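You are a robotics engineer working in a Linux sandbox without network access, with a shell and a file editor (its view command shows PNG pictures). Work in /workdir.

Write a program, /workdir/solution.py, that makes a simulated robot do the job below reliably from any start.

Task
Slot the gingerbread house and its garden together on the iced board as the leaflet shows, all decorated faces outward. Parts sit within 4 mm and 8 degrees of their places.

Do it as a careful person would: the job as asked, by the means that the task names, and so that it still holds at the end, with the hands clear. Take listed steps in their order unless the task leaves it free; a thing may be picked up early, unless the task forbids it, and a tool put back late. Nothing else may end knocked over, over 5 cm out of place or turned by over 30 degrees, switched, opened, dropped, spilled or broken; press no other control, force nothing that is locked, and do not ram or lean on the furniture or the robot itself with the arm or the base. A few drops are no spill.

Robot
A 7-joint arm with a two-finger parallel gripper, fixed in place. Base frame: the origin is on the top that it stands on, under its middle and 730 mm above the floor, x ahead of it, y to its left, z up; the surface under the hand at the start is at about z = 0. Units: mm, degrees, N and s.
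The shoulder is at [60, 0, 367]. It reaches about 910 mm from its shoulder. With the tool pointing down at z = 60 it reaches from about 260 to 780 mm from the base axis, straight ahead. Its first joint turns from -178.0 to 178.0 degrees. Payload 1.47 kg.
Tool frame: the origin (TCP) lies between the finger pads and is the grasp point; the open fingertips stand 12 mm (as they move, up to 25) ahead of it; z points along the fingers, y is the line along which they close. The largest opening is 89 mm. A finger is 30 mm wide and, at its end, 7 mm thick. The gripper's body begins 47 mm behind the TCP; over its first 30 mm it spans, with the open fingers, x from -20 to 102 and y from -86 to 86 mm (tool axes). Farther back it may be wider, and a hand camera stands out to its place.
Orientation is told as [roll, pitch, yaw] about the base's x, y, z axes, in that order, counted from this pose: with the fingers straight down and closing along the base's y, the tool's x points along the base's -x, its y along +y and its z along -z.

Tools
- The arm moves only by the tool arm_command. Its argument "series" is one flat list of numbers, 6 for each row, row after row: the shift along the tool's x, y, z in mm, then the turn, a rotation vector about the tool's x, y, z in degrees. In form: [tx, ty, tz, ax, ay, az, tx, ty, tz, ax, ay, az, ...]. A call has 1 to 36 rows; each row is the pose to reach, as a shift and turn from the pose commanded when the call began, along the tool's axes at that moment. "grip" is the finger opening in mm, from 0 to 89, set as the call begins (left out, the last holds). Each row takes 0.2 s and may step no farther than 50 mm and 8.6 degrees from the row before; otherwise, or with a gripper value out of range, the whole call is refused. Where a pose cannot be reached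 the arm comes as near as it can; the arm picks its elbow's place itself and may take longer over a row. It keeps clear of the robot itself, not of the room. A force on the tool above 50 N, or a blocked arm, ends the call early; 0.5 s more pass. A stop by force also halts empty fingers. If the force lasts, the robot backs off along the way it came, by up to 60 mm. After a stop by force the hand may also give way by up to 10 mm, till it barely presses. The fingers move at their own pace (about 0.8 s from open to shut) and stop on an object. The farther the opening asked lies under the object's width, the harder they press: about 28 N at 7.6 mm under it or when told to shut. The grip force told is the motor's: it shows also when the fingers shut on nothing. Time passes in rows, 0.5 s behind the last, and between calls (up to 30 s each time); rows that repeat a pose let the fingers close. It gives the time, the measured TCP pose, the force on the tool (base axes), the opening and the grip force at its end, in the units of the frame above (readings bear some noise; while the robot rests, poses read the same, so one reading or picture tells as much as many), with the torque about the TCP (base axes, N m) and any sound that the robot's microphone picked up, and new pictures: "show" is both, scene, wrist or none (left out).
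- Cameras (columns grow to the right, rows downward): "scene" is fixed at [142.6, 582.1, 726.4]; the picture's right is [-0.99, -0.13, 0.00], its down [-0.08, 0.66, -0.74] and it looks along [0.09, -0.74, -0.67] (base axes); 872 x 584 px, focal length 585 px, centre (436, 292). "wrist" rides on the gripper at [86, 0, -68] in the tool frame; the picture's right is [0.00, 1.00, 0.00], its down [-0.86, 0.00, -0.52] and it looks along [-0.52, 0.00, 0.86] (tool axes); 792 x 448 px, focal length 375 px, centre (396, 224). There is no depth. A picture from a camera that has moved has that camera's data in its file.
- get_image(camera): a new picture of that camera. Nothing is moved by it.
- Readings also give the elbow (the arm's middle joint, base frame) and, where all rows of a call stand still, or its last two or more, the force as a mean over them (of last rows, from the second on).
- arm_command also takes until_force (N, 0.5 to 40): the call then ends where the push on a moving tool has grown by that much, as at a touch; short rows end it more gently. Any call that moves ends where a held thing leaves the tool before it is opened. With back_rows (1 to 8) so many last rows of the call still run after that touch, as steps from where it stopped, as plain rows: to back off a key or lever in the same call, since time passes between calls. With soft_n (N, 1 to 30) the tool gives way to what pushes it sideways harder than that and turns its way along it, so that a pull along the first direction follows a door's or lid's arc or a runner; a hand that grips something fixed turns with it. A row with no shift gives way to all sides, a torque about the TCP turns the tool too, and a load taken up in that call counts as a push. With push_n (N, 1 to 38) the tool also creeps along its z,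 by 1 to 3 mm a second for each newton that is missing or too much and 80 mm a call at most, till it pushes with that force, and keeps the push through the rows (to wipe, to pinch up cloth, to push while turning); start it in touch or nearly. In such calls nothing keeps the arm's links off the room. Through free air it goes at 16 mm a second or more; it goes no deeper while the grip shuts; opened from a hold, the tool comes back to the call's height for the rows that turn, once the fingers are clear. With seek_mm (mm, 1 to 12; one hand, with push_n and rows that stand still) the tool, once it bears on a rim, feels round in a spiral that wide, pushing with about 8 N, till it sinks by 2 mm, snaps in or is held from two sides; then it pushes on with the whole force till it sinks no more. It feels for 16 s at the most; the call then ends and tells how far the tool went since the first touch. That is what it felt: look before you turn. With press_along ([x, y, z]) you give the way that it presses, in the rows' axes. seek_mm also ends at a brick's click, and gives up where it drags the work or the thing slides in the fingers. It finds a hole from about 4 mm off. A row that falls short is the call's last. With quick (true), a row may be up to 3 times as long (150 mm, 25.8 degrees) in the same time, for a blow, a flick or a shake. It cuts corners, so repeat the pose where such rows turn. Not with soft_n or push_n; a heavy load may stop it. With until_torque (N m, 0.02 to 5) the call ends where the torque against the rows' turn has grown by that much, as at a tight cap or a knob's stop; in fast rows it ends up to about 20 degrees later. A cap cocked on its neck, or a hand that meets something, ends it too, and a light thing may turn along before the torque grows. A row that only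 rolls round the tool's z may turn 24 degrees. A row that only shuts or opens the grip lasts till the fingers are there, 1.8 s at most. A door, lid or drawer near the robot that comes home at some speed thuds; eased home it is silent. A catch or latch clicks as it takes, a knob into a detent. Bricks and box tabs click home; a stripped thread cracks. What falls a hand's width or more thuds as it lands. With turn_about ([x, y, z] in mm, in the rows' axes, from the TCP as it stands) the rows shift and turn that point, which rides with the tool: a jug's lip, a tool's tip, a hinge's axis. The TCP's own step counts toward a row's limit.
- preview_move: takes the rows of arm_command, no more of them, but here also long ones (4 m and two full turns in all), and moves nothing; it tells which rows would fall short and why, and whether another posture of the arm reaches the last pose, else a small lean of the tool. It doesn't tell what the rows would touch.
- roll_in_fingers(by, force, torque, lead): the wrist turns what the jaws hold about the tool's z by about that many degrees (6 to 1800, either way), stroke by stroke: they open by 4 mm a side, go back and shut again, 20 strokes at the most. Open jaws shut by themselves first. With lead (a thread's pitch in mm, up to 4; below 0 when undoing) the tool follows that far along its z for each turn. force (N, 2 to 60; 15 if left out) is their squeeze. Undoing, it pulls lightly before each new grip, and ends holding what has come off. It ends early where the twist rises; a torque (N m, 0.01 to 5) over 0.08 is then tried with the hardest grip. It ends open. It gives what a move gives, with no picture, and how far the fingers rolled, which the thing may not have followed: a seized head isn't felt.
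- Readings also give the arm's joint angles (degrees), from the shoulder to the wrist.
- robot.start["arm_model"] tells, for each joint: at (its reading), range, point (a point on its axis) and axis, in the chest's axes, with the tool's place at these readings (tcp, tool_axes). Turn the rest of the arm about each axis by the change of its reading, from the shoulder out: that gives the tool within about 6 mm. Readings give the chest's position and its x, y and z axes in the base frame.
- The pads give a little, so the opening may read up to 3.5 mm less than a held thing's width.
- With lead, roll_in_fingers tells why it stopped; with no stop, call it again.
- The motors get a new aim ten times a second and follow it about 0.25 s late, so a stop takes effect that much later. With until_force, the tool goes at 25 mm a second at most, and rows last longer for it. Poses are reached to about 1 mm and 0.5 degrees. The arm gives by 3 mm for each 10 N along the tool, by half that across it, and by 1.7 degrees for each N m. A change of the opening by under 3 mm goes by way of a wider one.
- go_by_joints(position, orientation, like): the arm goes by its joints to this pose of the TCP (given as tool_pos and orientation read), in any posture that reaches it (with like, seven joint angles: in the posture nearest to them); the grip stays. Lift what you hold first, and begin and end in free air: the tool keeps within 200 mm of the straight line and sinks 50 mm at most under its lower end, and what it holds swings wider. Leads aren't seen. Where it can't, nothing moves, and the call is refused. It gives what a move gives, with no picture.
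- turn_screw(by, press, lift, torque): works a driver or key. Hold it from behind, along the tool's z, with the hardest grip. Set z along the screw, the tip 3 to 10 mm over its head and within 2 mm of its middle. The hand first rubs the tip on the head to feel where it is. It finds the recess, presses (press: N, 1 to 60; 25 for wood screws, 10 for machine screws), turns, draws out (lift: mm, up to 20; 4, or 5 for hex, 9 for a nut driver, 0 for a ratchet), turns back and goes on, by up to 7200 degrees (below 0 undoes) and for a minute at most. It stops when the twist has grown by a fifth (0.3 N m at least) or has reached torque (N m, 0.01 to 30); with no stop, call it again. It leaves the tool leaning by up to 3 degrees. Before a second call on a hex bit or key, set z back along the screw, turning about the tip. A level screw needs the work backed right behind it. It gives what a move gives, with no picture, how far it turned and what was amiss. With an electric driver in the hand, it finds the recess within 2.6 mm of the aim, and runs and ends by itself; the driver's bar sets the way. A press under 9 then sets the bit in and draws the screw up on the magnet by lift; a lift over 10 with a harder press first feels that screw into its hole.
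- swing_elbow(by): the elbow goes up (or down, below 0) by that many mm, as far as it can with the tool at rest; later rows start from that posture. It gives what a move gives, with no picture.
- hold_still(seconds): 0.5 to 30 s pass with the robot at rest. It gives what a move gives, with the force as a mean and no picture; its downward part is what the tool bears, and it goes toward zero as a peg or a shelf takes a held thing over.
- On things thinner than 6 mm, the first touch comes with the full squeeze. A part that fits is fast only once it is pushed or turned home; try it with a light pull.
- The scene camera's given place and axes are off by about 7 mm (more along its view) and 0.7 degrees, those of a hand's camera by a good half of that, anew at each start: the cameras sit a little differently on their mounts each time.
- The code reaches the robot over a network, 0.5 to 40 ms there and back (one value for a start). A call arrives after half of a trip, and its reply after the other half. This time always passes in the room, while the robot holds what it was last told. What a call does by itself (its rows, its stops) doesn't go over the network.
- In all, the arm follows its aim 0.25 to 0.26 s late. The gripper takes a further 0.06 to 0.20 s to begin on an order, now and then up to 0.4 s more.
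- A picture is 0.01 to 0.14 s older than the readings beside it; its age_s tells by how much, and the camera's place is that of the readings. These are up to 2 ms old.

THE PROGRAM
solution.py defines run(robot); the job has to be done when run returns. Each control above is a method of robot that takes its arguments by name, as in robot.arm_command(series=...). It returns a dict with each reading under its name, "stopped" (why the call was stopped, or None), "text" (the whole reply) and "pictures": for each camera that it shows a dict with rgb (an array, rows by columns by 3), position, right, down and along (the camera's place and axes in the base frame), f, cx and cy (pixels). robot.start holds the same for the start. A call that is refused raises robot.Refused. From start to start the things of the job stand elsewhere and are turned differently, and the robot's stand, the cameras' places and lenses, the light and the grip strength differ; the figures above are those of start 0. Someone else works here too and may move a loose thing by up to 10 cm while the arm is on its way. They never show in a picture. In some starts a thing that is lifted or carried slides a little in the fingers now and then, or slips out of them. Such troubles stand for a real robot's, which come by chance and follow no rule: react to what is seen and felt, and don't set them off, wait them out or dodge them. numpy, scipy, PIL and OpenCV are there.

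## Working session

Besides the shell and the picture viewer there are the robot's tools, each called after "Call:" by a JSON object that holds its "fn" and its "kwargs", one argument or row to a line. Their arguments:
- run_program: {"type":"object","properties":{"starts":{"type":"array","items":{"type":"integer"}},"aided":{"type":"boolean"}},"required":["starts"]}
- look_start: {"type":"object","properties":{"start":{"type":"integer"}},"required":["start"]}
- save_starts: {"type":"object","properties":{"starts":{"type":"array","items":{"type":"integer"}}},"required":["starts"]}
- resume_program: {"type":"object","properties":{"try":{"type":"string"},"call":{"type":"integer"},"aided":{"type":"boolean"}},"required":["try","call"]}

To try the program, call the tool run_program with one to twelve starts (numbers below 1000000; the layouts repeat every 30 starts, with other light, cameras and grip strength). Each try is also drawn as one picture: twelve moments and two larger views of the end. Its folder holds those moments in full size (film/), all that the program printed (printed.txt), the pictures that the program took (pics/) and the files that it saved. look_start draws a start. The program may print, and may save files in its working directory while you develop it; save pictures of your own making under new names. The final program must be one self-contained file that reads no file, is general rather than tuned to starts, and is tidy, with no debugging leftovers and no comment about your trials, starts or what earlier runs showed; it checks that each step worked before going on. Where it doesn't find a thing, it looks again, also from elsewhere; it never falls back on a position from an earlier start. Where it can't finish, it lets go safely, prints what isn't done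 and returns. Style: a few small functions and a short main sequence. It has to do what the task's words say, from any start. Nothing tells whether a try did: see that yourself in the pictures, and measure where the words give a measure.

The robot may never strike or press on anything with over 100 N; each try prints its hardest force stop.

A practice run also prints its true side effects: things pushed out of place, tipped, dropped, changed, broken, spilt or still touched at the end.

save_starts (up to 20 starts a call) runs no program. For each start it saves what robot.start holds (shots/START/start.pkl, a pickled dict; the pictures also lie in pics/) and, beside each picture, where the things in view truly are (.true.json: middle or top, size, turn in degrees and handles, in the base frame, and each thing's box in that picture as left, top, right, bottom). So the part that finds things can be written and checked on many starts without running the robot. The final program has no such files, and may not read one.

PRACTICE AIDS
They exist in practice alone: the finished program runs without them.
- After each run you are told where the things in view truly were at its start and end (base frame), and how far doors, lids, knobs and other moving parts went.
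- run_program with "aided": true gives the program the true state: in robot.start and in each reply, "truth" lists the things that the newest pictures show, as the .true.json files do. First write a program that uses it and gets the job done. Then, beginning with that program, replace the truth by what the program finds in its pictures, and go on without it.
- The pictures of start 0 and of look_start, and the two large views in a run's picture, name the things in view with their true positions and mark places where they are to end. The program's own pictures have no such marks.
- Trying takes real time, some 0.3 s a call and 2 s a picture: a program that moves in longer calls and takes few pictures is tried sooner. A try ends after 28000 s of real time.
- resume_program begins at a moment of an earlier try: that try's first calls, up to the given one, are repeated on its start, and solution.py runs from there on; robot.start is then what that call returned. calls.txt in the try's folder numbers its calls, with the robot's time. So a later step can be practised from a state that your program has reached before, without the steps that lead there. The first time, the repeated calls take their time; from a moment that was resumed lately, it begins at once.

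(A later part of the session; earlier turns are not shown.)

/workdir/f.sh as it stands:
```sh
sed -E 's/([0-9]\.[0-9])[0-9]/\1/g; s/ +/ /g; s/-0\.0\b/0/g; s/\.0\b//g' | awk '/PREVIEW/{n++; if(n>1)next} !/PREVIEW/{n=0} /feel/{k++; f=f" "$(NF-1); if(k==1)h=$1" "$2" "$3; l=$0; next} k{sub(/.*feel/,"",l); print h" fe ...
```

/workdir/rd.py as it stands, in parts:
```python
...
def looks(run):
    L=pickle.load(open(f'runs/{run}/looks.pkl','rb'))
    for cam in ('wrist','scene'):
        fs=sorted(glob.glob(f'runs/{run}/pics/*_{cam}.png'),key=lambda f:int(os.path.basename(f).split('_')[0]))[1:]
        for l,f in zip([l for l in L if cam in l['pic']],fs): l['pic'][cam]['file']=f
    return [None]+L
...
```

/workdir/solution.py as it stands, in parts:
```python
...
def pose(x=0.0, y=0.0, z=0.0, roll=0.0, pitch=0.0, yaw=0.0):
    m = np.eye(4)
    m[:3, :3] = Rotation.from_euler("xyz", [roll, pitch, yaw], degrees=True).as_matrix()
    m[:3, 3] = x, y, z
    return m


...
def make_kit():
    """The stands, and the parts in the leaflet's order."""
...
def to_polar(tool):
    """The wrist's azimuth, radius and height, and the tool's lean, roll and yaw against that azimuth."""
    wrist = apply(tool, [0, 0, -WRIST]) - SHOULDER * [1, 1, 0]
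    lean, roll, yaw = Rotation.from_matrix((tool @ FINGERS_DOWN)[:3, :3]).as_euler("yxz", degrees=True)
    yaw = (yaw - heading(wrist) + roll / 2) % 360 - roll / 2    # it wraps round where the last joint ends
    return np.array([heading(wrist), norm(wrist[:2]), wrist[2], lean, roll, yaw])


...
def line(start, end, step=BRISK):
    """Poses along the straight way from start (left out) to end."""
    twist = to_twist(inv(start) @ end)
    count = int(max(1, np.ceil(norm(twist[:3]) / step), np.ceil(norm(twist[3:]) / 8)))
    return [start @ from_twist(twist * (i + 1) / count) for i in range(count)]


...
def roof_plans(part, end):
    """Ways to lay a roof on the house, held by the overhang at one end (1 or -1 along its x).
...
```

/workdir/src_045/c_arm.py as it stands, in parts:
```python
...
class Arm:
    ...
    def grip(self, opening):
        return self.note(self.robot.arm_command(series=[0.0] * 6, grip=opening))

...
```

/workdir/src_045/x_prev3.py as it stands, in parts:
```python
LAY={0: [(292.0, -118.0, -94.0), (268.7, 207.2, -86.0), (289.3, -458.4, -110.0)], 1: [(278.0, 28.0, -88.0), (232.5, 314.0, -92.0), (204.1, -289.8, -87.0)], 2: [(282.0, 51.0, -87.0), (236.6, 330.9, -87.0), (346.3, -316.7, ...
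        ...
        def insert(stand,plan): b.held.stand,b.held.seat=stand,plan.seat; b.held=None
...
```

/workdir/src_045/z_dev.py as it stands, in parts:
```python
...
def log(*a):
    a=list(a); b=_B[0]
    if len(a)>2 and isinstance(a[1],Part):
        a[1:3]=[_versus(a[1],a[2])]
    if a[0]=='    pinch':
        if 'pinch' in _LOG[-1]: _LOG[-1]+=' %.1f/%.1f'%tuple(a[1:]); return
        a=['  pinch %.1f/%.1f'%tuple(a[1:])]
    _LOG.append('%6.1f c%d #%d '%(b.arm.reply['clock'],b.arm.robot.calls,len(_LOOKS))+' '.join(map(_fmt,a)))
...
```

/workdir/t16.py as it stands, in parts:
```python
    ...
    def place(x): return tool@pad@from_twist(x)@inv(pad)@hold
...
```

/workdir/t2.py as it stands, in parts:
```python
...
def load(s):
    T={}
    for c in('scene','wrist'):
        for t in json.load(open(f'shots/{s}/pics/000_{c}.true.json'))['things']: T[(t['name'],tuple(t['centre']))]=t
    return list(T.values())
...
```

Call:
{"fn": "run_program", "kwargs": {
  "starts": [1,14,218,234,229,6]
}}

```text
start 1: the program ran to its end; ended at 740 s after 718 calls; force stops 0; side effects: none; picture: runs/047_start1/film.png
truly, at the start (base frame, mm): iced board middle [278.0, 28.0, 10.0], turned -88.0 degrees; ridge biscuit middle [276.0, -286.0, 36.0], turned -87.0 degrees; door gable middle [291.0, 312.0, 63.0], turned -92.0 degrees; chimney biscuit middle [137.0, -380.0, 36.0], turned -87.0 degrees; gingerbread man middle [175.0, -207.0, 44.0], turned -87.0 degrees; snowman biscuit middle [180.0, -292.0, 45.0], turned -87.0 degrees; wall biscuit middle [135.0, 317.0, 43.0], turned -92.0 degrees; roof biscuit middle [213.0, 314.0, 56.0], turned -92.0 degrees; forked tree biscuit middle [185.0, -377.0, 47.0], turned -87.0 degrees; pointed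 tree biscuit middle [223.0, -204.0, 51.0], turned -87.0 degrees; fence biscuit middle [127.0, -210.0, 30.0], turned -87.0 degrees; wall biscuit middle [174.0, 316.0, 43.0], turned -92.0 degrees; roof biscuit middle [252.0, 313.0, 56.0], turned -92.0 degrees; forked tree biscuit middle [233.0, -374.0, 47.0], turned -87.0 degrees; pointed tree biscuit middle [228.0, -289.0, 51.0], turned -87.0 degrees; fence biscuit middle [132.0, -295.0, 30.0], turned -87.0 degrees
truly, at the end (base frame, mm): iced board middle [278.0, 28.0, 10.0], turned -88.0 degrees; ridge biscuit middle [276.0, -286.0, 36.0], turned -87.0 degrees; door gable middle [291.0, 311.0, 63.0], turned -92.0 degrees; window gable middle [330.0, 310.0, 63.0], turned -92.0 degrees; chimney biscuit middle [137.0, -380.0, 36.0], turned -87.0 degrees; gingerbread man middle [175.0, -207.0, 44.0], turned -87.0 degrees; snowman biscuit middle [180.0, -292.0, 45.0], turned -87.0 degrees; wall biscuit middle [135.0, 317.0, 43.0], turned -92.0 degrees; roof biscuit middle [213.0, 313.0, 56.0], turned -92.0 degrees; forked tree biscuit middle [185.0, -377.0, 47.0], turned -87.0 degrees; pointed tree biscuit middle [223.0, -204.0, 51.0], turned -87.0 degrees; fence biscuit middle [127.0, -210.0, 30.0], turned -87.0 degrees; wall biscuit middle [174.0, 316.0, 43.0], turned -92.0 degrees; roof biscuit middle [252.0, 312.0, 56.0], turned -92.0 degrees; forked tree biscuit middle [233.0, -374.0, 47.0], turned -87.0 degrees; pointed tree biscuit middle [228.0, -289.0, 51.0], turned -87.0 degrees
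cpu 5 clock 740.3 last:  740.3 c717 #13 n 288 shut 14.93 F [0.00 3.70 17.20] full 0.10 crash []

start 14: the program ran to its end; ended at 720 s after 711 calls; force stops 0; side effects: none; picture: runs/047_start14/film.png
truly, at the start (base frame, mm): iced board middle [241.0, 220.0, 10.0], turned -91.0 degrees; ridge biscuit middle [395.0, -92.0, 36.0], turned -90.0 degrees; door gable middle [386.0, 526.0, 63.0], turned -98.0 degrees; window gable middle [425.0, 520.0, 63.0], turned -98.0 degrees; chimney biscuit middle [250.0, -176.0, 36.0], turned -90.0 degrees; gingerbread man middle [299.0, -7.0, 44.0], turned -90.0 degrees; snowman biscuit middle [299.0, -92.0, 45.0], turned -90.0 degrees; wall biscuit middle [232.0, 548.0, 43.0], turned -98.0 degrees; roof biscuit middle [309.0, 537.0, 56.0], turned -98.0 degrees; forked tree biscuit middle [298.0, -177.0, 47.0], turned -90.0 degrees; pointed tree biscuit middle [347.0, -7.0, 51.0], turned -90.0 degrees; fence biscuit middle [251.0, -6.0, 30.0], turned -90.0 degrees; wall biscuit middle [270.0, 542.0, 43.0], turned -98.0 degrees; roof biscuit middle [347.0, 531.0, 56.0], turned -98.0 degrees; forked tree biscuit middle [346.0, -177.0, 47.0], turned -90.0 degrees; pointed tree biscuit middle [347.0, -92.0, 51.0], turned -90.0 degrees
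truly, at the end (base frame, mm): iced board middle [241.0, 220.0, 10.0], turned -91.0 degrees; door gable middle [386.0, 526.0, 63.0], turned -98.0 degrees; window gable middle [425.0, 520.0, 63.0], turned -98.0 degrees; chimney biscuit middle [250.0, -176.0, 36.0], turned -90.0 degrees; wall biscuit middle [232.0, 548.0, 43.0], turned -98.0 degrees; roof biscuit middle [309.0, 536.0, 56.0], turned -98.0 degrees; wall biscuit middle [270.0, 542.0, 43.0], turned -98.0 degrees; roof biscuit middle [348.0, 531.0, 56.0], turned -98.0 degrees; fence biscuit middle [251.0, -91.0, 30.0], turned -90.0 degrees; large biscuit holder middle [328.0, 534.0, 9.0], turned -98.0 degrees; white pillar middle [228.0, 707.0, 60.0], turned -90.0 degrees; white pillar middle [172.0, 707.0, 60.0], turned -90.0 degrees; gingerbread house leaflet middle [571.0, 304.0, 133.0], turned -90.0 degrees; pillar holder middle [200.0, 737.0, 25.0], turned -90.0 degrees; white pillar middle [228.0, 767.0, 60.0], turned -90.0 degrees; chocolate plaque middle [172.0, 767.0, 62.0], turned -90.0 degrees
cpu 5 clock 720.2 last:  720.2 c710 #13 n 288 shut 16.07 F [0.00 3.90 16.20] full 0.14 crash []

start 218: the program ran to its end; ended at 741 s after 701 calls; force stops 0; side effects: ginger roof2 broken; picture: runs/047_start218/film.png
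truly, at the start (base frame, mm): iced board middle [252.0, 331.0, 10.0], turned -83.0 degrees; ridge biscuit middle [373.0, 4.0, 36.0], turned -76.0 degrees; door gable middle [305.0, 662.0, 63.0], turned -93.0 degrees; window gable middle [344.0, 660.0, 63.0], turned -93.0 degrees; chimney biscuit middle [253.0, -113.0, 36.0], turned -76.0 degrees; gingerbread man middle [260.0, 64.0, 44.0], turned -76.0 degrees; snowman biscuit middle [280.0, -19.0, 45.0], turned -76.0 degrees; wall biscuit middle [149.0, 669.0, 43.0], turned -93.0 degrees; roof biscuit middle [227.0, 665.0, 56.0], turned -93.0 degrees; forked tree biscuit middle [300.0, -101.0, 47.0], turned -76.0 degrees; pointed tree biscuit middle [307.0, 75.0, 51.0], turned -76.0 degrees; fence biscuit middle [213.0, 53.0, 30.0], turned -76.0 degrees; wall biscuit middle [188.0, 667.0, 43.0], turned -93.0 degrees; roof biscuit middle [266.0, 663.0, 56.0], turned -93.0 degrees; forked tree biscuit middle [346.0, -90.0, 47.0], turned -76.0 degrees; pointed tree biscuit middle [327.0, -7.0, 51.0], turned -76.0 degrees
truly, at the end (base frame, mm): iced board middle [252.0, 331.0, 10.0], turned -83.0 degrees; ridge biscuit middle [373.0, 4.0, 36.0], turned -76.0 degrees; door gable middle [305.0, 662.0, 63.0], turned -93.0 degrees; window gable middle [344.0, 660.0, 63.0], turned -93.0 degrees; chimney biscuit middle [253.0, -113.0, 36.0], turned -76.0 degrees; gingerbread man middle [260.0, 64.0, 44.0], turned -76.0 degrees; snowman biscuit middle [280.0, -19.0, 45.0], turned -76.0 degrees; wall biscuit middle [149.0, 669.0, 43.0], turned -93.0 degrees; roof biscuit middle [227.0, 665.0, 56.0], turned -92.0 degrees; forked tree biscuit middle [300.0, -101.0, 47.0], turned -76.0 degrees; pointed tree biscuit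 middle [307.0, 75.0, 51.0], turned -76.0 degrees; fence biscuit middle [213.0, 53.0, 30.0], turned -76.0 degrees; wall biscuit middle [188.0, 667.0, 43.0], turned -93.0 degrees; roof biscuit middle [3650.0, 8050.0, -60680.0], turned -93.0 degrees; forked tree biscuit middle [346.0, -90.0, 47.0], turned -76.0 degrees; pointed tree biscuit middle [327.0, -7.0, 51.0], turned -76.0 degrees
cpu 5 clock 740.6 last:  740.6 c700 #13 n 285 shut 16.37 F [0.00 3.50 15.80] full 0.12 crash [[140 15.40 6.80]]

start 234: the program ran to its end; ended at 741 s after 710 calls; force stops 0; side effects: none; picture: runs/047_start234/film.png
truly, at the start (base frame, mm): iced board middle [266.0, 342.0, 10.0], turned -86.0 degrees; ridge biscuit middle [404.0, -7.0, 36.0], turned -86.0 degrees; door gable middle [271.0, 638.0, 63.0], turned -83.0 degrees; window gable middle [309.0, 643.0, 63.0], turned -83.0 degrees; chimney biscuit middle [267.0, -103.0, 36.0], turned -86.0 degrees; gingerbread man middle [302.0, 70.0, 44.0], turned -86.0 degrees; snowman biscuit middle [309.0, -15.0, 45.0], turned -86.0 degrees; wall biscuit middle [116.0, 621.0, 43.0], turned -83.0 degrees; roof biscuit middle [193.0, 630.0, 56.0], turned -83.0 degrees; forked tree biscuit middle [315.0, -99.0, 47.0], turned -86.0 degrees; pointed tree biscuit middle [350.0, 74.0, 51.0], turned -86.0 degrees; fence biscuit middle [254.0, 66.0, 30.0], turned -86.0 degrees; wall biscuit middle [154.0, 625.0, 43.0], turned -83.0 degrees; roof biscuit middle [232.0, 634.0, 56.0], turned -83.0 degrees; forked tree biscuit middle [363.0, -96.0, 47.0], turned -86.0 degrees; pointed tree biscuit middle [357.0, -11.0, 51.0], turned -86.0 degrees
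truly, at the end (base frame, mm): iced board middle [266.0, 342.0, 10.0], turned -86.0 degrees; ridge biscuit middle [404.0, -7.0, 36.0], turned -86.0 degrees; door gable middle [271.0, 638.0, 63.0], turned -83.0 degrees; window gable middle [309.0, 643.0, 63.0], turned -83.0 degrees; chimney biscuit middle [267.0, -103.0, 36.0], turned -86.0 degrees; gingerbread man middle [302.0, 70.0, 44.0], turned -86.0 degrees; snowman biscuit middle [309.0, -15.0, 45.0], turned -86.0 degrees; wall biscuit middle [116.0, 621.0, 43.0], turned -83.0 degrees; roof biscuit middle [193.0, 628.0, 56.0], turned -84.0 degrees; forked tree biscuit middle [315.0, -99.0, 47.0], turned -86.0 degrees; pointed tree biscuit middle [350.0, 74.0, 51.0], turned -86.0 degrees; fence biscuit middle [254.0, 66.0, 30.0], turned -86.0 degrees; wall biscuit middle [154.0, 625.0, 43.0], turned -83.0 degrees; roof biscuit middle [232.0, 633.0, 56.0], turned -84.0 degrees; forked tree biscuit middle [363.0, -96.0, 47.0], turned -86.0 degrees; pointed tree biscuit middle [357.0, -11.0, 51.0], turned -86.0 degrees
cpu 4 clock 741.3 last:  741.3 c709 #13 n 288 shut 18.13 F [0.00 4.10 17.40] full 0.18 crash []

start 229: the program ran to its end; ended at 744 s after 711 calls; force stops 0; side effects: none; picture: runs/047_start229/film.png
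truly, at the start (base frame, mm): iced board middle [312.0, 243.0, 10.0], turned -87.0 degrees; ridge biscuit middle [342.0, -93.0, 36.0], turned -94.0 degrees; door gable middle [289.0, 549.0, 63.0], turned -90.0 degrees; window gable middle [328.0, 549.0, 63.0], turned -90.0 degrees; chimney biscuit middle [192.0, -167.0, 36.0], turned -94.0 degrees; gingerbread man middle [252.0, -1.0, 44.0], turned -94.0 degrees; snowman biscuit middle [246.0, -86.0, 45.0], turned -94.0 degrees; wall biscuit middle [133.0, 548.0, 43.0], turned -90.0 degrees; roof biscuit middle [211.0, 549.0, 56.0], turned -90.0 degrees; forked tree biscuit middle [240.0, -171.0, 47.0], turned -94.0 degrees; pointed tree biscuit middle [300.0, -5.0, 51.0], turned -94.0 degrees; fence biscuit middle [204.0, 2.0, 30.0], turned -94.0 degrees; wall biscuit middle [172.0, 549.0, 43.0], turned -90.0 degrees; roof biscuit middle [250.0, 549.0, 56.0], turned -90.0 degrees; forked tree biscuit middle [288.0, -174.0, 47.0], turned -94.0 degrees; pointed tree biscuit middle [294.0, -89.0, 51.0], turned -94.0 degrees
truly, at the end (base frame, mm): iced board middle [312.0, 243.0, 10.0], turned -87.0 degrees; ridge biscuit middle [342.0, -93.0, 36.0], turned -94.0 degrees; door gable middle [289.0, 549.0, 63.0], turned -90.0 degrees; window gable middle [328.0, 549.0, 63.0], turned -90.0 degrees; chimney biscuit middle [192.0, -167.0, 36.0], turned -94.0 degrees; gingerbread man middle [252.0, -1.0, 44.0], turned -94.0 degrees; snowman biscuit middle [246.0, -86.0, 45.0], turned -94.0 degrees; wall biscuit middle [133.0, 548.0, 43.0], turned -90.0 degrees; roof biscuit middle [210.0, 548.0, 56.0], turned -90.0 degrees; forked tree biscuit middle [240.0, -171.0, 47.0], turned -94.0 degrees; pointed tree biscuit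 middle [300.0, -5.0, 51.0], turned -94.0 degrees; fence biscuit middle [204.0, 2.0, 30.0], turned -94.0 degrees; wall biscuit middle [172.0, 549.0, 43.0], turned -90.0 degrees; roof biscuit middle [250.0, 548.0, 56.0], turned -90.0 degrees; forked tree biscuit middle [288.0, -174.0, 47.0], turned -94.0 degrees; pointed tree biscuit middle [294.0, -89.0, 51.0], turned -94.0 degrees
cpu 5 clock 743.7 last:  743.7 c710 #13 n 288 shut 18.80 F [0.00 4.55 18.20] full 0.32 crash []

start 6: the program ran to its end; ended at 421 s after 400 calls; force stops 0; side effects: ginger roof2 broken; picture: runs/047_start6/film.png
truly, at the start (base frame, mm): iced board middle [251.0, 251.0, 10.0], turned -88.0 degrees; ridge biscuit middle [393.0, -129.0, 36.0], turned -101.0 degrees; door gable middle [363.0, 533.0, 63.0], turned -93.0 degrees; window gable middle [402.0, 531.0, 63.0], turned -93.0 degrees; chimney biscuit middle [235.0, -184.0, 36.0], turned -101.0 degrees; gingerbread man middle [316.0, -27.0, 44.0], turned -101.0 degrees; snowman biscuit middle [299.0, -110.0, 45.0], turned -101.0 degrees; wall biscuit middle [207.0, 541.0, 43.0], turned -93.0 degrees; roof biscuit middle [285.0, 537.0, 56.0], turned -93.0 degrees; forked tree biscuit middle [282.0, -193.0, 47.0], turned -101.0 degrees; pointed tree biscuit middle [363.0, -36.0, 51.0], turned -101.0 degrees; fence biscuit middle [269.0, -17.0, 30.0], turned -101.0 degrees; wall biscuit middle [246.0, 539.0, 43.0], turned -93.0 degrees; roof biscuit middle [324.0, 535.0, 56.0], turned -93.0 degrees; forked tree biscuit middle [329.0, -203.0, 47.0], turned -101.0 degrees; pointed tree biscuit middle [346.0, -120.0, 51.0], turned -101.0 degrees
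truly, at the end (base frame, mm): iced board middle [251.0, 251.0, 10.0], turned -88.0 degrees; ridge biscuit middle [393.0, -129.0, 36.0], turned -101.0 degrees; door gable middle [363.0, 533.0, 63.0], turned -93.0 degrees; window gable middle [402.0, 531.0, 63.0], turned -93.0 degrees; chimney biscuit middle [235.0, -184.0, 36.0], turned -101.0 degrees; gingerbread man middle [316.0, -27.0, 44.0], turned -101.0 degrees; snowman biscuit middle [299.0, -110.0, 45.0], turned -101.0 degrees; wall biscuit middle [207.0, 541.0, 43.0], turned -93.0 degrees; roof biscuit middle [285.0, 535.0, 56.0], turned -93.0 degrees; forked tree biscuit middle [282.0, -193.0, 47.0], turned -101.0 degrees; fence biscuit middle [269.0, -17.0, 30.0], turned -101.0 degrees; wall biscuit middle [246.0, 539.0, 43.0], turned -93.0 degrees; roof biscuit middle [3650.0, 7950.0, -60680.0], turned -92.0 degrees; forked tree biscuit middle [329.0, -203.0, 47.0], turned -101.0 degrees; pointed tree biscuit middle [346.0, -120.0, 51.0], turned -101.0 degrees; fence biscuit middle [252.0, -101.0, 30.0], turned -101.0 degrees
cpu 4 clock 421.4 last:  421.4 c399 #13 n 149 shut 15.87 F [0.00 4.60 18.80] full 0.26 crash [[4 18.40 6.80]]
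```

```bash
cd /workdir && python3 - <<'E'
import pickle,numpy as np
for s in (1,14,218,234,229,6):
    D=pickle.load(open(f'runs/047_start{s}/grip.pkl','rb'))
    print(s,'shut %.1f'%D[0]['shut'])
    for a in (7.25,7.15,7.05,6.95,6.8,6.6,6.3,6.0):
        F=np.array([d['f'] for d in D if d['ask']==a])
        if len(F): print('  ',a,len(F),'full',(F>9).sum(),'ok',((F>4.0)&(F<9)).sum(),np.percentile(F[F<9],[25,50,75,100]).round(1) if (F<9).any() else '', F[F>9].mean().round(1) if (F>9).any() else '')
E
```

```text
1 shut 14.9
   7.25 36 full 1 ok 0 [0.3 0.6 0.9 2.7] 15.4
   7.15 36 full 1 ok 3 [0.8 2.1 3.8 4.4] 16.0
   7.05 36 full 17 ok 1 [1.8 2.6 3.5 4.2] 16.1
   6.95 36 full 7 ok 5 [1.9 2.2 3.1 6.7] 16.0
   6.8 36 full 3 ok 4 [2.1 2.7 3.9 4.7] 17.0
   6.6 36 full 0 ok 18 [2.7 4.  4.2 4.8] 
   6.3 36 full 0 ok 28 [4.1 4.3 4.6 5.4] 
   6.0 36 full 0 ok 28 [4.2 4.4 4.6 5.1] 
14 shut 16.1
   7.25 36 full 0 ok 0 [0.6 0.8 1.3 2.8] 
   7.15 36 full 0 ok 3 [0.4 2.2 3.6 4.2] 
   7.05 36 full 19 ok 0 [2.2 3.2 3.6 4. ] 15.5
   6.95 36 full 9 ok 2 [1.7 2.  2.4 4.5] 15.6
   6.8 36 full 4 ok 10 [3.3 3.8 4.1 4.7] 15.9
   6.6 36 full 5 ok 21 [4.  4.2 4.4 4.8] 15.8
   6.3 36 full 3 ok 19 [3.9 4.2 4.5 5.1] 15.7
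   6.0 36 full 0 ok 27 [4.1 4.3 4.6 6.5] 
218 shut 16.4
   7.25 36 full 0 ok 0 [0.4 0.6 1.6 3.1] 
   7.15 36 full 0 ok 1 [0.2 1.5 2.3 4.1] 
   7.05 36 full 13 ok 0 [1.8 2.2 3.4 4. ] 14.9
   6.95 36 full 8 ok 1 [1.5 2.2 3.  4.6] 14.7
   6.8 36 full 6 ok 4 [2.1 3.4 3.8 4.3] 15.3
   6.6 35 full 4 ok 5 [2.5 3.6 4.  4.6] 15.3
   6.3 35 full 4 ok 10 [3.7 3.9 4.1 4.6] 15.0
   6.0 35 full 0 ok 22 [4.  4.1 4.3 6.1] 
234 shut 18.1
   7.25 36 full 0 ok 0 [0.5 1.  1.3 2.6] 
   7.15 36 full 1 ok 1 [0.1 1.8 2.9 4.6] 15.9
   7.05 36 full 18 ok 0 [2.1 2.8 3.6 3.9] 16.1
   6.95 36 full 13 ok 4 [2.1 2.5 3.2 4.6] 16.3
   6.8 36 full 7 ok 7 [2.9 3.7 4.  4.7] 16.5
   6.6 36 full 7 ok 21 [4.  4.3 4.5 5.2] 16.4
   6.3 36 full 6 ok 26 [4.2 4.5 4.6 5.2] 16.3
   6.0 36 full 1 ok 34 [4.4 4.6 5.1 7. ] 17.4
229 shut 18.8
   7.25 36 full 0 ok 0 [1.1 1.5 2.1 3.1] 
   7.15 36 full 2 ok 0 [0.1 0.2 1.6 3.9] 16.4
   7.05 36 full 9 ok 5 [2.6 3.6 4.  4.4] 17.0
   6.95 36 full 20 ok 7 [2.3 3.2 4.2 4.6] 17.0
   6.8 36 full 17 ok 12 [3.7 4.2 4.6 5.1] 17.3
   6.6 36 full 15 ok 19 [4.4 4.5 4.7 5.1] 17.3
   6.3 36 full 11 ok 23 [4.6 4.8 6.  7.4] 17.3
   6.0 36 full 19 ok 17 [6.3 6.5 6.6 6.9] 17.7
6 shut 15.9
   7.25 19 full 0 ok 0 [0.8 1.  2.3 3.7] 
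   7.15 19 full 1 ok 0 [0.1 0.6 1.7 2.4] 16.8
   7.05 19 full 4 ok 6 [3.  3.9 4.2 4.4] 17.3
   6.95 19 full 12 ok 4 [2.8 4.5 4.6 5.1] 17.8
   6.8 19 full 9 ok 4 [2.8 3.6 4.7 5. ] 18.1
   6.6 18 full 6 ok 11 [4.5 4.6 4.8 5.2] 18.0
   6.3 18 full 3 ok 14 [4.6 4.9 5.2 5.4] 18.1
   6.0 18 full 3 ok 15 [4.8 5.2 5.3 5.6] 18.1
```

```bash
cd /workdir && cat > t62.py <<'E'
import glob,re,sys,numpy as np
N=0;full=[];n25=0
for f in sorted(glob.glob(sys.argv[1])):
    row=[];L=open(f).read().split('\n')
    for i,l in enumerate(L):
        if ' pinch ' in l:
            F=[float(x.split('/')[1]) for x in l.split('pinch ')[1].split()]
            N+=len(F); n25+=max(len(F)-18,0); full+=[(f[14:17],k,x) for k,x in enumerate(F) if x>7]
            if 'shift' in L[min(i+2,len(L)-1)]: row.append('%d:%s'%(len(F),','.join('%.1f'%x for x in sorted(F)[-4:])))
    print(f.split('/')[1][9:],' | '.join(row))
print(N,n25,full)
E
python3 t62.py 'runs/04[05]*/log.txt'; python3 - <<'E'
import pickle,glob,numpy as np
A=[d for f in glob.glob('runs/033*/grip.pkl')+glob.glob('runs/047*/grip.pkl') for d in pickle.load(open(f,'rb'))]
for a in (7.45,7.35,7.25,7.15): print(a,sum(d['ask']==a for d in A),sum(d['ask']==a and d['f']>7 for d in A))
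E
```

```text
211 22:2.7,3.5,4.3,4.4 | 24:2.5,3.9,4.1,4.9
212 18:3.4,4.0,4.1,4.3 | 20:2.9,3.6,4.3,4.6
213 8:0.2,0.8,2.2,4.5 | 20:3.9,3.9,4.0,4.4
214 28:3.3,3.8,4.1,4.4 | 28:3.0,3.8,4.3,4.4
215 38:3.0,3.2,3.7,3.9 | 27:3.8,4.0,4.1,4.7
216 22:2.8,3.1,3.5,4.4 | 56:3.7,3.7,4.0,4.4
218 67:3.4,3.7,3.9,13.8 | 67:3.1,3.2,3.4,3.6
222 26:2.7,2.7,3.4,4.4 | 9:0.5,0.7,1.5,4.5
227 18:2.5,2.7,3.4,4.4
228 23:3.2,3.2,3.5,4.3 | 34:3.9,3.9,4.1,4.3
230 7:0.6,1.4,2.8,4.6 | 23:3.3,3.9,4.1,4.3
234 58:3.5,3.5,3.6,3.7 | 56:3.4,3.5,3.7,3.8
218 89:3.3,3.3,3.4,3.4 | 83:3.3,3.4,3.5,3.6
220 18:2.3,2.5,4.2,4.6 | 31:3.9,4.0,4.0,4.2
222 27:3.1,3.1,3.3,4.5 | 35:3.3,3.9,4.1,4.4
223 36:3.7,4.0,4.2,17.7 | 29:2.7,3.7,4.0,4.3
227 26:2.2,3.2,4.1,4.3 | 29:3.6,3.8,4.0,4.4
229 41:3.6,3.9,3.9,3.9 | 56:3.5,3.7,3.7,3.9
232 20:2.6,2.6,4.1,4.8 | 20:2.6,3.5,3.8,4.4
233 24:2.6,2.7,3.0,5.1 | 18:1.2,1.5,2.5,4.4
234 89:3.5,3.6,3.7,3.7
235 20:3.5,3.7,3.9,4.4 | 29:3.0,3.6,3.8,4.2
237 25:3.1,3.4,3.5,4.1 | 16:1.9,2.6,2.7,4.5
238 23:3.6,3.9,4.1,4.7 | 20:3.7,3.8,4.1,4.3
3981 782 [('218', 24, 13.8), ('220', 12, 18.8), ('223', 32, 17.7)]
7.45 738 0
7.35 738 0
7.25 937 2
7.15 937 19
```

```bash
cd /workdir && python3 - <<'E'
import pickle,glob,numpy as np
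A=[d for f in glob.glob('runs/033*/grip.pkl') for d in pickle.load(open(f,'rb'))]
for nm,c in (('weak',lambda s:s<17),('strong',lambda s:s>=17)):
  for a in (7.45,7.35,7.25,7.15):
    F=np.array([d['f'] for d in A if d['ask']==a and c(d['shut'])])
    print(nm,a,len(F),np.histogram(F,[0,.5,1,1.5,2,2.5,3,3.5,4,4.5,7,30])[0])
for lo in np.arange(12,14,.25):
    F=np.array([d['f'] for d in A if d['ask']>7.2 and lo<=d['pre']<lo+.25]); print('pre',lo,len(F),(F>3).mean().round(2),end='; ')
print()
for dt in sorted(set(round(d['dt'],1) for d in A)):
    F=np.array([d['f'] for d in A if d['ask']>7.2 and round(d['dt'],1)==dt]); G=np.array([d['f'] for d in A if round(d['dt'],1)==dt])
    if len(F): print('dt',dt,len(F),(F>3).mean().round(2),(G>7).sum(),end='; ')
print()
R={}
for f in sorted(glob.glob('runs/04[05]*/log.txt')):
    for l in open(f):
        if ' pinch ' in l:
            for k,x in enumerate(l.split('pinch ')[1].split()): R.setdefault(min(k,19)//2*2,[]).append(float(x.split('/')[1]))
for k in sorted(R): F=np.array(R[k]); print(k,'%.2f'%(8-min(.53+.012*(k+.5),.75)),len(F),(F>2.9).mean().round(2),(F>3.5).mean().round(3),(F>3.9).mean().round(3))
E
```

```text
weak 7.45 240 [149  41  17  12  15   4   2   0   0   0   0]
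weak 7.35 240 [146  19   9  17  27   7   6   8   1   0   0]
weak 7.25 240 [83 12 10 27 22 21 28 32  4  0  1]
weak 7.15 240 [58 33 23 26 27 18 19 22  9  2  3]
strong 7.45 498 [297  88  34  22  13  20  18   6   0   0   0]
strong 7.35 498 [307  46  18  27  38  23  10  13  14   2   0]
strong 7.25 498 [186  23  20  25  48  42  33  42  49  30   0]
strong 7.15 498 [114  76  30  22  49  52  30  27  43  44  11]
pre 12.0 264 0.11; pre 12.25 257 0.15; pre 12.5 281 0.11; pre 12.75 262 0.13; pre 13.0 277 0.12; pre 13.25 278 0.12; pre 13.5 298 0.12; pre 13.75 297 0.14; 
dt 0.7 3 0.0 0; dt 0.8 7 0.71 0; dt 0.9 1438 0.12 5; dt 1.0 395 0.15 3; dt 1.1 150 0.09 6; dt 1.2 10 0.1 0; dt 1.3 14 0.0 0; dt 1.4 112 0.06 0; dt 1.5 41 0.22 0; dt 1.6 33 0.18 1; dt 1.7 8 0.12 0; dt 1.8 2 0.5 0; dt 1.9 1 1.0 0; 
0 7.46 696 0.02 0.009 0.001
2 7.44 650 0.15 0.078 0.02
4 7.42 479 0.11 0.056 0.027
6 7.39 385 0.15 0.081 0.026
8 7.37 299 0.18 0.114 0.057
10 7.34 227 0.14 0.079 0.035
12 7.32 181 0.13 0.088 0.039
14 7.30 154 0.18 0.123 0.058
16 7.27 128 0.15 0.125 0.078
18 7.25 782 0.18 0.091 0.05
```

```bash
cd /workdir && cut -c1-260 src/x_prev3.py; python3 - <<'E'
import pickle,numpy as np,sys
sys.path.insert(0,'.')
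from solution import *
for r,idx in (('045_start234',range(38,43)),('040_start234',range(38,45)),('045_start218',range(40,45)),('045_start229',range(38,46))):
    L=pickle.load(open(f'runs/{r}/looks.pkl','rb'))
    print(r)
    for i in idx: print('  ',i+1,to_polar(L[i]['at']).round().astype(int),np.round(L[i]['q']).astype(int))
s=pickle.load(open('shots/0/start.pkl','rb'))
for j in s['arm_model']['joints']: print(j)
E
```

```text
LAY={0: [(292.0, -118.0, -94.0), (268.7, 207.2, -86.0), (289.3, -458.4, -110.0)], 1: [(278.0, 28.0, -88.0), (232.5, 314.0, -92.0), (204.1, -289.8, -87.0)], 2: [(282.0, 51.0, -87.0), (236.6, 330.9, -87.0), (346.3, -316.7, -79.0)], 3: [(279.0, 40.0, -98.0), (227

def _run(robot):
    b0=Builder(robot); arm=b0.arm
    arm.travel(from_polar(to_polar(arm.at)[0], RING, 647), 400); arm.grip(15)
    chunk=sorted(LAY,key=lambda s:min(norm(np.array(LAY[s][0][:2])-t['centre'][:2]) for t in robot.start['truth'] if t['name']=='iced board'))[0]%3
    for s in [s for s in LAY if s%3==chunk]:
        b=Builder(robot); b.arm=arm; arm.missed=[]; out=['%2d'%s]
        for st,p in zip(b.stands,LAY[s]): st.place=pose(p[0],p[1],yaw=p[2])
        first=[st.place for st in b.stands]
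        ln=lambda plan:to_polar(plan.grasp)[3]*(1 if plan.grasp[1,1]>0 else -1)
        def pick(part,plan):
            b.held=part
            if plan.hooked: out.append('R'+('' if (part.seat@plan.grasp)[0,3]>0 else '(outer)'))
            elif abs(ln(plan))>12 or part.outline is ROOF: out.append('%s%d'%(part.name.split()[-1][:2],ln(plan)))
        def insert(stand,plan): b.held.stand,b.held.seat=stand,plan.seat; b.held=None
        b.pick,b.insert=pick,insert
        last=[None]; stage=b.stage
        def st(stand):
            if stand is not last[0]: stage(stand)
            last[0]=stand
        b.stage=st
        def nudge(stand,x,distance):
            b.stage(stand); plan=b.choose(stand, stand.place, stand, nudge_plans(stand,x,distance))
            if not plan: out.append('NONUDGE'); raise Trouble()
            out.append('[%s%+d %d%s]'%(stand.name[0],np.copysign(distance,x-.1),ln(plan),'+' if plan.grasp[1,1]>0 else '-')); stand.place=stand.place@next(nudge_plans(stand,x,distance-4.5*(stand is b.board))).seat
        b.nudge=nudge
        for k,part in enumerate(b.parts):
            if k==8:
                with suppress(Trouble): b.make_room(b.parts[12:])
            try: _fit_in(b,part)
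            except Trouble: out.append('XX'+part.name); part.stand,part.seat=b.board,part.goal
        print(' '.join(out),'| moved',[int(norm((a-st.place)[:2,3])) for a,st in zip(first,b.stands)])
045_start234
   39 [ 59 330 671 -29   0 254] [ 49 -29   8 126 -24  89 -76]
   40 [ 45 331 671 -29   0 304] [  44  -28   -1  130  -27   63 -117]
   41 [ 45 633 569 -29 -60 304] [  50   36   -5   65  -56  106 -145]
   42 [ 45 630 570  21 -60 303] [  55   59  -34   22   -5  161 -140]
   43 [ 45 635 570 -29 -60 304] [  49   36   -4   63  -57  107 -145]
040_start234
   39 [ 59 330 671 -29   0 254] [ 49 -29   8 126 -24  90 -76]
   40 [ 45 329 670 -29   0 304] [  44  -29   -2  131  -27   62 -116]
   41 [ 45 631 569 -29 -60 304] [  64   37  -29   67  -44  100 -148]
   42 [ 45 631 568  21 -60 303] [  56   58  -38   24   -4  160 -142]
   43 [ 45 631 308  21 -60 304] [  68   60  -37   70   10  118 -128]
   44 [ 42 681 338  47 -45 322] [  45   71  -11   34   12  137 -124]
   45 [ 69 445 517  33   0 207] [ 76   4  -2 127  34  22 -51]
045_start218
   41 [ 46 330 671 -29   0 305] [  45  -28   -1  131  -27   62 -118]
   42 [ 46 617 570 -29 -60 305] [  65   33  -26   72  -47   98 -147]
   43 [ 46 618 569  21 -60 305] [  61   46  -28   45  -10  151 -135]
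   44 [ 46 616 308  21 -60 305] [  63   53  -24   77    1  114 -122]
   45 [ 46 617 409  22 -60 305] [  63   45  -24   73   -3  125 -124]
045_start229
   39 [ 58 331 670 -29   0 238] [ 35 -30  17 125 -18  96 -66]
   40 [ 46 330 671 -29   0 276] [ 41 -29   3 129 -28  78 -93]
   41 [ 35 331 671 -29   0 313] [  34  -28   -2  131  -24   58 -126]
   42 [ 34 603 570 -29 -60 313] [  66   33  -45   80  -41   85 -152]
   43 [ 34 604 570  22 -60 313] [  61   42  -43   59  -13  140 -149]
   44 [ 35 603 309  22 -60 313] [  63   54  -39   83    2  109 -135]
   45 [ 35 600 410  21 -60 312] [  64   45  -40   81   -4  118 -136]
   46 [ 76 615 553 -10   0 194] [ 74  30   2  78  -4  82 -13]Traceback (most recent call last):
  File "<stdin>", line 9, in <module>
KeyError: 'joints'
```

```bash
cd /workdir && grep -c SHORT runs/04[05]*/log.txt | grep -v ':0'; grep -h SHORT runs/040_start218/log.txt runs/045_start222/log.txt runs/040_start234/log.txt | cut -c1-170 | head; python3 - <<'E'
import pickle,numpy as np,sys
sys.path.insert(0,'.')
from solution import *
exec(open('src/x_prev3.py').readline())
stands,parts=make_kit()
for s in (8,24):
  p=LAY[s][1]; place=pose(p[0],p[1],yaw=p[2]); part=parts[5]
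  plan=next(roof_plans(part,1))
  T=[place@part.seat@w@plan.grasp for w in [pose()]+plan.way_out]
  n=0
  for a,t in zip([T[0]]+T,T):
    n+=len(line(a,t,5)); f=to_polar(t); print(s,n,f.round().astype(int),'%.0f'%np.hypot(f[1]-76,f[2]-367))
print(sorted((int(np.hypot(v[1][0]-60,v[1][1])),k) for k,v in LAY.items())[-8:])
s=pickle.load(open('shots/0/start.pkl','rb'))
print(s['arm_model'])
E
```

```text
runs/040_start218/log.txt:20
runs/040_start234/log.txt:18
runs/045_start218/log.txt:4
runs/045_start222/log.txt:7
runs/045_start229/log.txt:1
runs/045_start234/log.txt:3
 718.0 c575 #44   SHORT arm_command [43.80 84.30 -7.60 24.90 11.00 133.40 -124.10]  as far as the arm can: row 7 (row 7: the arm is stretched; short by 6.0 mm and 0.0 deg
 723.2 c579 #45   SHORT arm_command [42.30 71.70 -2.20 22.90 7.80 147.60 -120.90]  as far as the arm can: row 2 (row 2: the arm is stretched; short by 32.0 mm and 0.0 deg
 895.2 c735 #48   SHORT arm_command [83.70 53.00 -32.10 25.20 14.70 132.10 -22.80] s far as the arm can: row 11 (row 11: the arm is stretched; short by 11.0 mm and 0.0 de
 944.7 c761 #55   SHORT arm_command [107.00 41.20 8.70 162.60 67.70 -75.00 75.20] arm can: row 3 (row 3: the arm would meet the robot's body; short by 8.0 mm and 0.0 degr
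 945.8 c762 #55   SHORT arm_command [107.00 41.30 8.70 162.50 67.70 -75.00 75.20] arm can: row 1 (row 1: the arm would meet the robot's body; short by 30.0 mm and 0.0 deg
 947.3 c764 #56   SHORT arm_command [107.00 41.30 8.70 162.50 67.70 -75.00 75.20] arm can: row 1 (row 1: the arm would meet the robot's body; short by 40.0 mm and 0.0 deg
 948.0 c765 #56   SHORT arm_command [107.00 41.30 8.70 162.50 67.70 -75.00 75.20] arm can: row 1 (row 1: the arm would meet the robot's body; short by 26.0 mm and 7.0 deg
 948.8 c806 #56   SHORT arm_command [107.00 41.30 8.70 162.50 67.70 -75.00 75.20] arm can: row 1 (row 1: the arm would meet the robot's body; short by 37.0 mm and 0.0 deg
 951.3 c807 #56   SHORT arm_command [107.00 41.30 8.70 162.50 67.70 -75.00 75.20] arm can: row 1 (row 1: the arm would meet the robot's body; short by 28.0 mm and 7.0 deg
 953.3 c809 #56   SHORT arm_command [107.00 41.00 8.70 162.60 67.80 -74.90 75.10] arm can: row 1 (row 1: the arm would meet the robot's body; short by 8.0 mm and 0.0 degr
8 1 [ 67 491 282  33   0 200] 423
8 3 [ 67 500 292  31   0 200] 430
8 6 [ 68 516 309  27   0 199] 444
8 9 [ 68 526 328  23   0 199] 451
8 14 [ 69 542 358  15   0 198] 466
8 18 [ 69 567 381   7   0 198] 491
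8 21 [ 70 597 397  -1   0 197] 522
8 24 [ 71 630 405  -9   0 196] 556
8 26 [ 72 667 405 -17   0 195] 592
8 31 [ 73 694 418 -21   0 194] 620
8 56 [ 72 655 501 -29   0 195] 594
24 1 [ 65 465 282  33   0 212] 398
24 3 [ 65 473 292  31   0 212] 404
24 6 [ 67 488 309  27   0 210] 416
24 9 [ 67 497 328  23   0 210] 423
24 14 [ 68 512 358  15   0 209] 436
24 18 [ 69 535 381   7   0 208] 459
24 21 [ 71 563 397  -1   0 206] 488
24 24 [ 72 595 405  -9   0 205] 520
24 26 [ 74 629 405 -17   0 203] 555
24 31 [ 75 655 418 -21   0 202] 581
24 56 [ 73 618 501 -29   0 204] 558
[(589, 6), (597, 4), (597, 14), (647, 17), (649, 24), (690, 8), (702, 13), (722, 9)]
{'at': [-84.28, -2.85, 0.94, 116.99, 0.05, 65.85, 96.63], 'range': [[-175.0, 175.0], [-116.0, 118.0], [-175.0, 175.0], [-3.0, 181.0], [-175.0, 175.0], [-95.0, 178.0], [-175.0, 175.0]], 'point': [[60.0, 0.0, 0.0], [60.0, 0.0, 0.0], [58.5, 14.5, 292.7], [64.6, -37.6, 295.3], [104.5, -379.5, 225.9], [104.5, -379.5, 225.9], [113.2, -455.0, 128.9]], 'axis': [[0.0, 0.0, 1.0], [0.995, 0.0996, 0.0], [-0.005, 0.0494, 0.9988], [0.9933, 0.1159, -0.0008], [0.1054, -0.9064, -0.4091], [0.9933, 0.1156, -0.0001], [-0.0001, -0.0001, -1.0]], 'slides': [False, False, False, False, False, False, False], 'tcp': [113.2, -455.0, -20.9], 'tool_axes': [[-1.0, -0.0001, 0.0001], [-0.0001, 1.0, -0.0001], [-0.0001, -0.0001, -1.0]]}
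```

```bash
cd /workdir && tail -n 400 runs/045_start218/log.txt | sh f.sh 230 | tail -n 28; grep SHORT runs/045_start222/log.txt runs/045_start229/log.txt | cut -c18-210
```

```text
1075.3 c876 #56 feel x25: 5 5 4 5 4 2 1 1 1 1 0 1 1 1 0 1 0 1 2 1 3 0 1 1 1 last [-2.9 0.6] 1 32
1151.4 c953 #57 sight board 0.8 [0.3 -0.2 0.4]
1151.4 c953 #57 held - 12.5
1151.4 c954 #57 droop - -23
1159.7 c960 #57 hook True 12.2 12.4
1163.1 c962 #57 feel x25: 1 1 2 1 1 2 1 2 1 2 2 2 1 2 2 1 2 1 2 3 1 2 0 3 2 last [-1.4 1] 2 32
1239.9 c1039 #58 sight board 0.8 [-0.6 0 0]
1239.9 c1039 #58 held - 12.2
1239.9 c1040 #58 droop - -23.2
1248.4 c1046 #58 hook True 11.9 12.4
1251.9 c1048 #58 feel x25: 2 3 2 2 2 3 1 2 2 2 2 2 3 3 2 3 1 3 2 2 2 2 2 2 3 last [-2 -1.7] 3 32
1330 c1125 #59 sight board 0.8 [0 0.3 0]
1330 c1125 #59 held - 12.5
1330 c1126 #59 droop - -23.5
1338.4 c1132 #59 hook True 11.9 12.3
1341.7 c1134 #59 feel x25: 1 1 1 1 1 2 1 2 1 2 2 2 1 2 1 2 2 3 1 2 2 2 3 2 1 last [2.4 0.9] 1 32
1417.2 c1211 #60 sight board 0.8 [-0.2 -0.3 -0.1]
1417.2 c1211 #60 held - 12.8
1417.2 c1212 #60 droop - -23
1425.6 c1218 #60 hook True 12.2 12.2
1430 c1220 #60 feel x25: 4 4 3 3 4 4 4 2 4 4 3 4 3 3 4 4 3 4 3 4 3 4 3 4 4 last [-0.8 -1.9] 4 32
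1518.6 c1296 #60 REFUSED go_by_joints it found no way there; nothing moved
1521.8 c1298 #61 leg [104 301 539 -6 -60 68] -0.3 12
1521.8 c1298 #61 REFUSED go_by_joints it found no way there; nothing moved
1521.8 c1299 #61 SHORT arm_command [173 -5 -64.5 100.4 175.5 -68.5 -62.8] row 8 (row 8: joint 1, 5 at its end (1 is at the shoulder); short by 17 mm and 5 degrees) joints allow a turn about the tool's z of: [230, -110] chest p
1525.7 c1300 #62 leg [104 330 701 -6 0 68] -0.5 12.2
1533.4 c1302 #62 SHORT arm_command [174.6 -3.7 -68 115.2 176.5 -53 -63.9] w 13 (row 13: joint 1, 5 at its end (1 is at the shoulder); short by 4 mm and 0 degrees) joints allow a turn about the tool's z of: [230, -110] chest po
1536.6 c1303 #62 HEARD heard: crash
/log.txt:1230.6 c918 #98   SHORT arm_command [-55.60 -44.40 13.30 181.30 28.90 53.10 -136.50] arm can: row 1 (row 1: the arm would meet the robot's body; short by 30.0 mm and 0.0 degrees) joint
/log.txt:1231.3 c919 #98   SHORT arm_command [-55.60 -44.40 13.30 181.30 28.90 53.10 -136.40] arm can: row 1 (row 1: the arm would meet the robot's body; short by 5.0 mm and 0.0 degrees) joints
/log.txt:1232.0 c920 #98   SHORT arm_command [-55.80 -45.40 13.20 181.10 28.50 54.20 -136.20] arm can: row 1 (row 1: the arm would meet the robot's body; short by 5.0 mm and 0.0 degrees) joints
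/log.txt:1233.9 c922 #98   SHORT arm_command [-55.70 -44.00 13.00 181.30 28.70 52.80 -136.70] arm can: row 2 (row 2: the arm would meet the robot's body; short by 4.0 mm and 0.0 degrees) joints
/log.txt:1235.7 c924 #98   SHORT arm_command [-55.70 -44.00 13.00 181.30 28.70 52.70 -136.70] arm can: row 1 (row 1: the arm would meet the robot's body; short by 5.0 mm and 0.0 degrees) joints
/log.txt:1237.1 c926 #98   SHORT arm_command [-56.00 -45.30 12.90 181.00 28.20 54.20 -136.30] arm can: row 1 (row 1: the arm would meet the robot's body; short by 7.0 mm and 0.0 degrees) joints
/log.txt:1237.8 c927 #98   SHORT arm_command [-56.00 -45.20 12.90 181.00 28.10 54.20 -136.30] arm can: row 1 (row 1: the arm would meet the robot's body; short by 38.0 mm and 0.0 degrees) joint
/log.txt:1341.9 c1022 #94   SHORT arm_command [12.10 -74.90 -109.50 175.80 -98.00 71.70 -81.00] m can: row 14 (row 14: the arm would meet the robot's body; short by 4.0 mm and 0.0 degrees) join
```

```bash
cd /workdir && python3 - <<'E'
import pickle,numpy as np,sys
sys.path.insert(0,'.')
from solution import *
exec(open('src/x_prev3.py').readline())
stands,parts=make_kit()
for s in LAY:
  p=LAY[s][0]; place=pose(p[0],p[1],yaw=p[2]); out=[]
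  for part in parts[5:7]:
    for end in (1,-1):
      plan=next(roof_plans(part,end))
      T=[place@plan.seat@w@plan.grasp for w in (plan.way_in[0],plan.way_in[-1])]
      out.append('%3d/%3d y%3d e%4d'%(to_polar(T[0])[1],to_polar(T[1])[1],to_polar(T[0])[5],min(map(ease,T))))
  print('%2d'%s,' | '.join(out))
E
```

```text
 0 488/484 y346 e  14 |  53/ 57 y213 e -70 | 193/224 y239 e   0 | 523/530 y 36 e  36
 1 479/482 y331 e  28 | 110/140 y121 e -42 |  71/101 y229 e -61 | 472/472 y 23 e  24
 2 489/493 y329 e  30 | 129/160 y121 e -32 |  58/ 86 y217 e -68 | 475/474 y 21 e  21
 3 485/492 y325 e  34 | 157/188 y113 e -18 |  27/ 53 y199 e -83 | 460/457 y 17 e  18
 4 547/562 y308 e  50 | 319/349 y106 e  62 | 147/117 y 77 e -38 | 469/455 y -2 e  -2
 5 470/476 y325 e  34 | 151/181 y108 e -21 |  21/ 52 y234 e -86 | 445/443 y 18 e  19
 6 556/571 y308 e  51 | 330/360 y107 e  67 | 158/129 y 78 e -32 | 475/461 y -3 e  -3
 7 541/558 y304 e  54 | 347/377 y102 e  76 | 176/145 y 67 e -24 | 451/436 y -7 e  -6
 8 618/634 y305 e  33 | 393/423 y111 e  99 | 223/194 y 85 e   0 | 527/511 y -8 e  -9
 9 494/522 y267 e  88 | 583/606 y 71 e  47 | 452/428 y387 e  -7 | 329/298 y305 e  14
10 445/442 y343 e  17 |  11/ 40 y146 e -91 | 163/193 y251 e -15 | 474/480 y 35 e  36
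11 474/477 y331 e  28 | 105/136 y119 e -44 |  73/103 y233 e -60 | 468/469 y 24 e  24
12 550/564 y310 e  48 | 303/334 y109 e  54 | 133/104 y 83 e -45 | 478/466 y  0 e   0
13 677/694 y301 e   3 | 465/496 y112 e 100 | 296/267 y 85 e  36 | 573/554 y-14 e  -4
14 526/540 y308 e  51 | 309/339 y103 e  57 | 137/107 y 69 e -43 | 447/434 y -2 e  -1
15 538/546 y321 e  38 | 218/249 y120 e  11 |  69/ 62 y129 e -66 | 496/490 y 11 e  11
16 498/502 y329 e  30 | 132/162 y125 e -31 |  64/ 91 y210 e -65 | 484/483 y 21 e  21
17 576/593 y301 e  53 | 394/424 y103 e  99 | 223/192 y 69 e  -1 | 475/457 y-12 e  -7
18 454/454 y338 e  22 |  51/ 82 y121 e -71 | 122/153 y247 e -36 | 468/472 y 30 e  31
19 602/614 y312 e  42 | 324/354 y119 e  64 | 162/138 y102 e -28 | 533/521 y  0 e   0
20 550/563 y312 e  47 | 295/326 y110 e  50 | 125/ 97 y 86 e -48 | 480/469 y  0 e   1
21 445/438 y350 e   9 |  51/ 22 y280 e -86 | 222/253 y253 e  13 | 495/505 y 42 e  42
22 503/511 y320 e  39 | 202/233 y112 e   3 |  37/ 28 y112 e -83 | 462/456 y 11 e  12
23 466/465 y339 e  21 |  48/ 77 y139 e -73 | 134/164 y242 e -30 | 483/487 y 31 e  31
24 631/648 y303 e  26 | 414/445 y111 e 108 | 244/215 y 83 e  10 | 535/518 y-11 e  -8
25 453/453 y336 e  24 |  65/ 95 y115 e -64 | 107/138 y248 e -43 | 461/464 y 29 e  29
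26 499/483 y366 e  -6 | 192/162 y278 e -16 | 362/393 y250 e  83 | 586/601 y 53 e  49
27 478/480 y333 e  27 |  97/127 y124 e -48 |  85/115 y232 e -54 | 475/477 y 25 e  25
28 502/502 y336 e  23 |  89/116 y147 e -52 | 120/150 y224 e -37 | 508/511 y 27 e  27
29 599/611 y313 e  44 | 319/350 y119 e  62 | 158/134 y102 e -30 | 530/518 y  0 e   0
```

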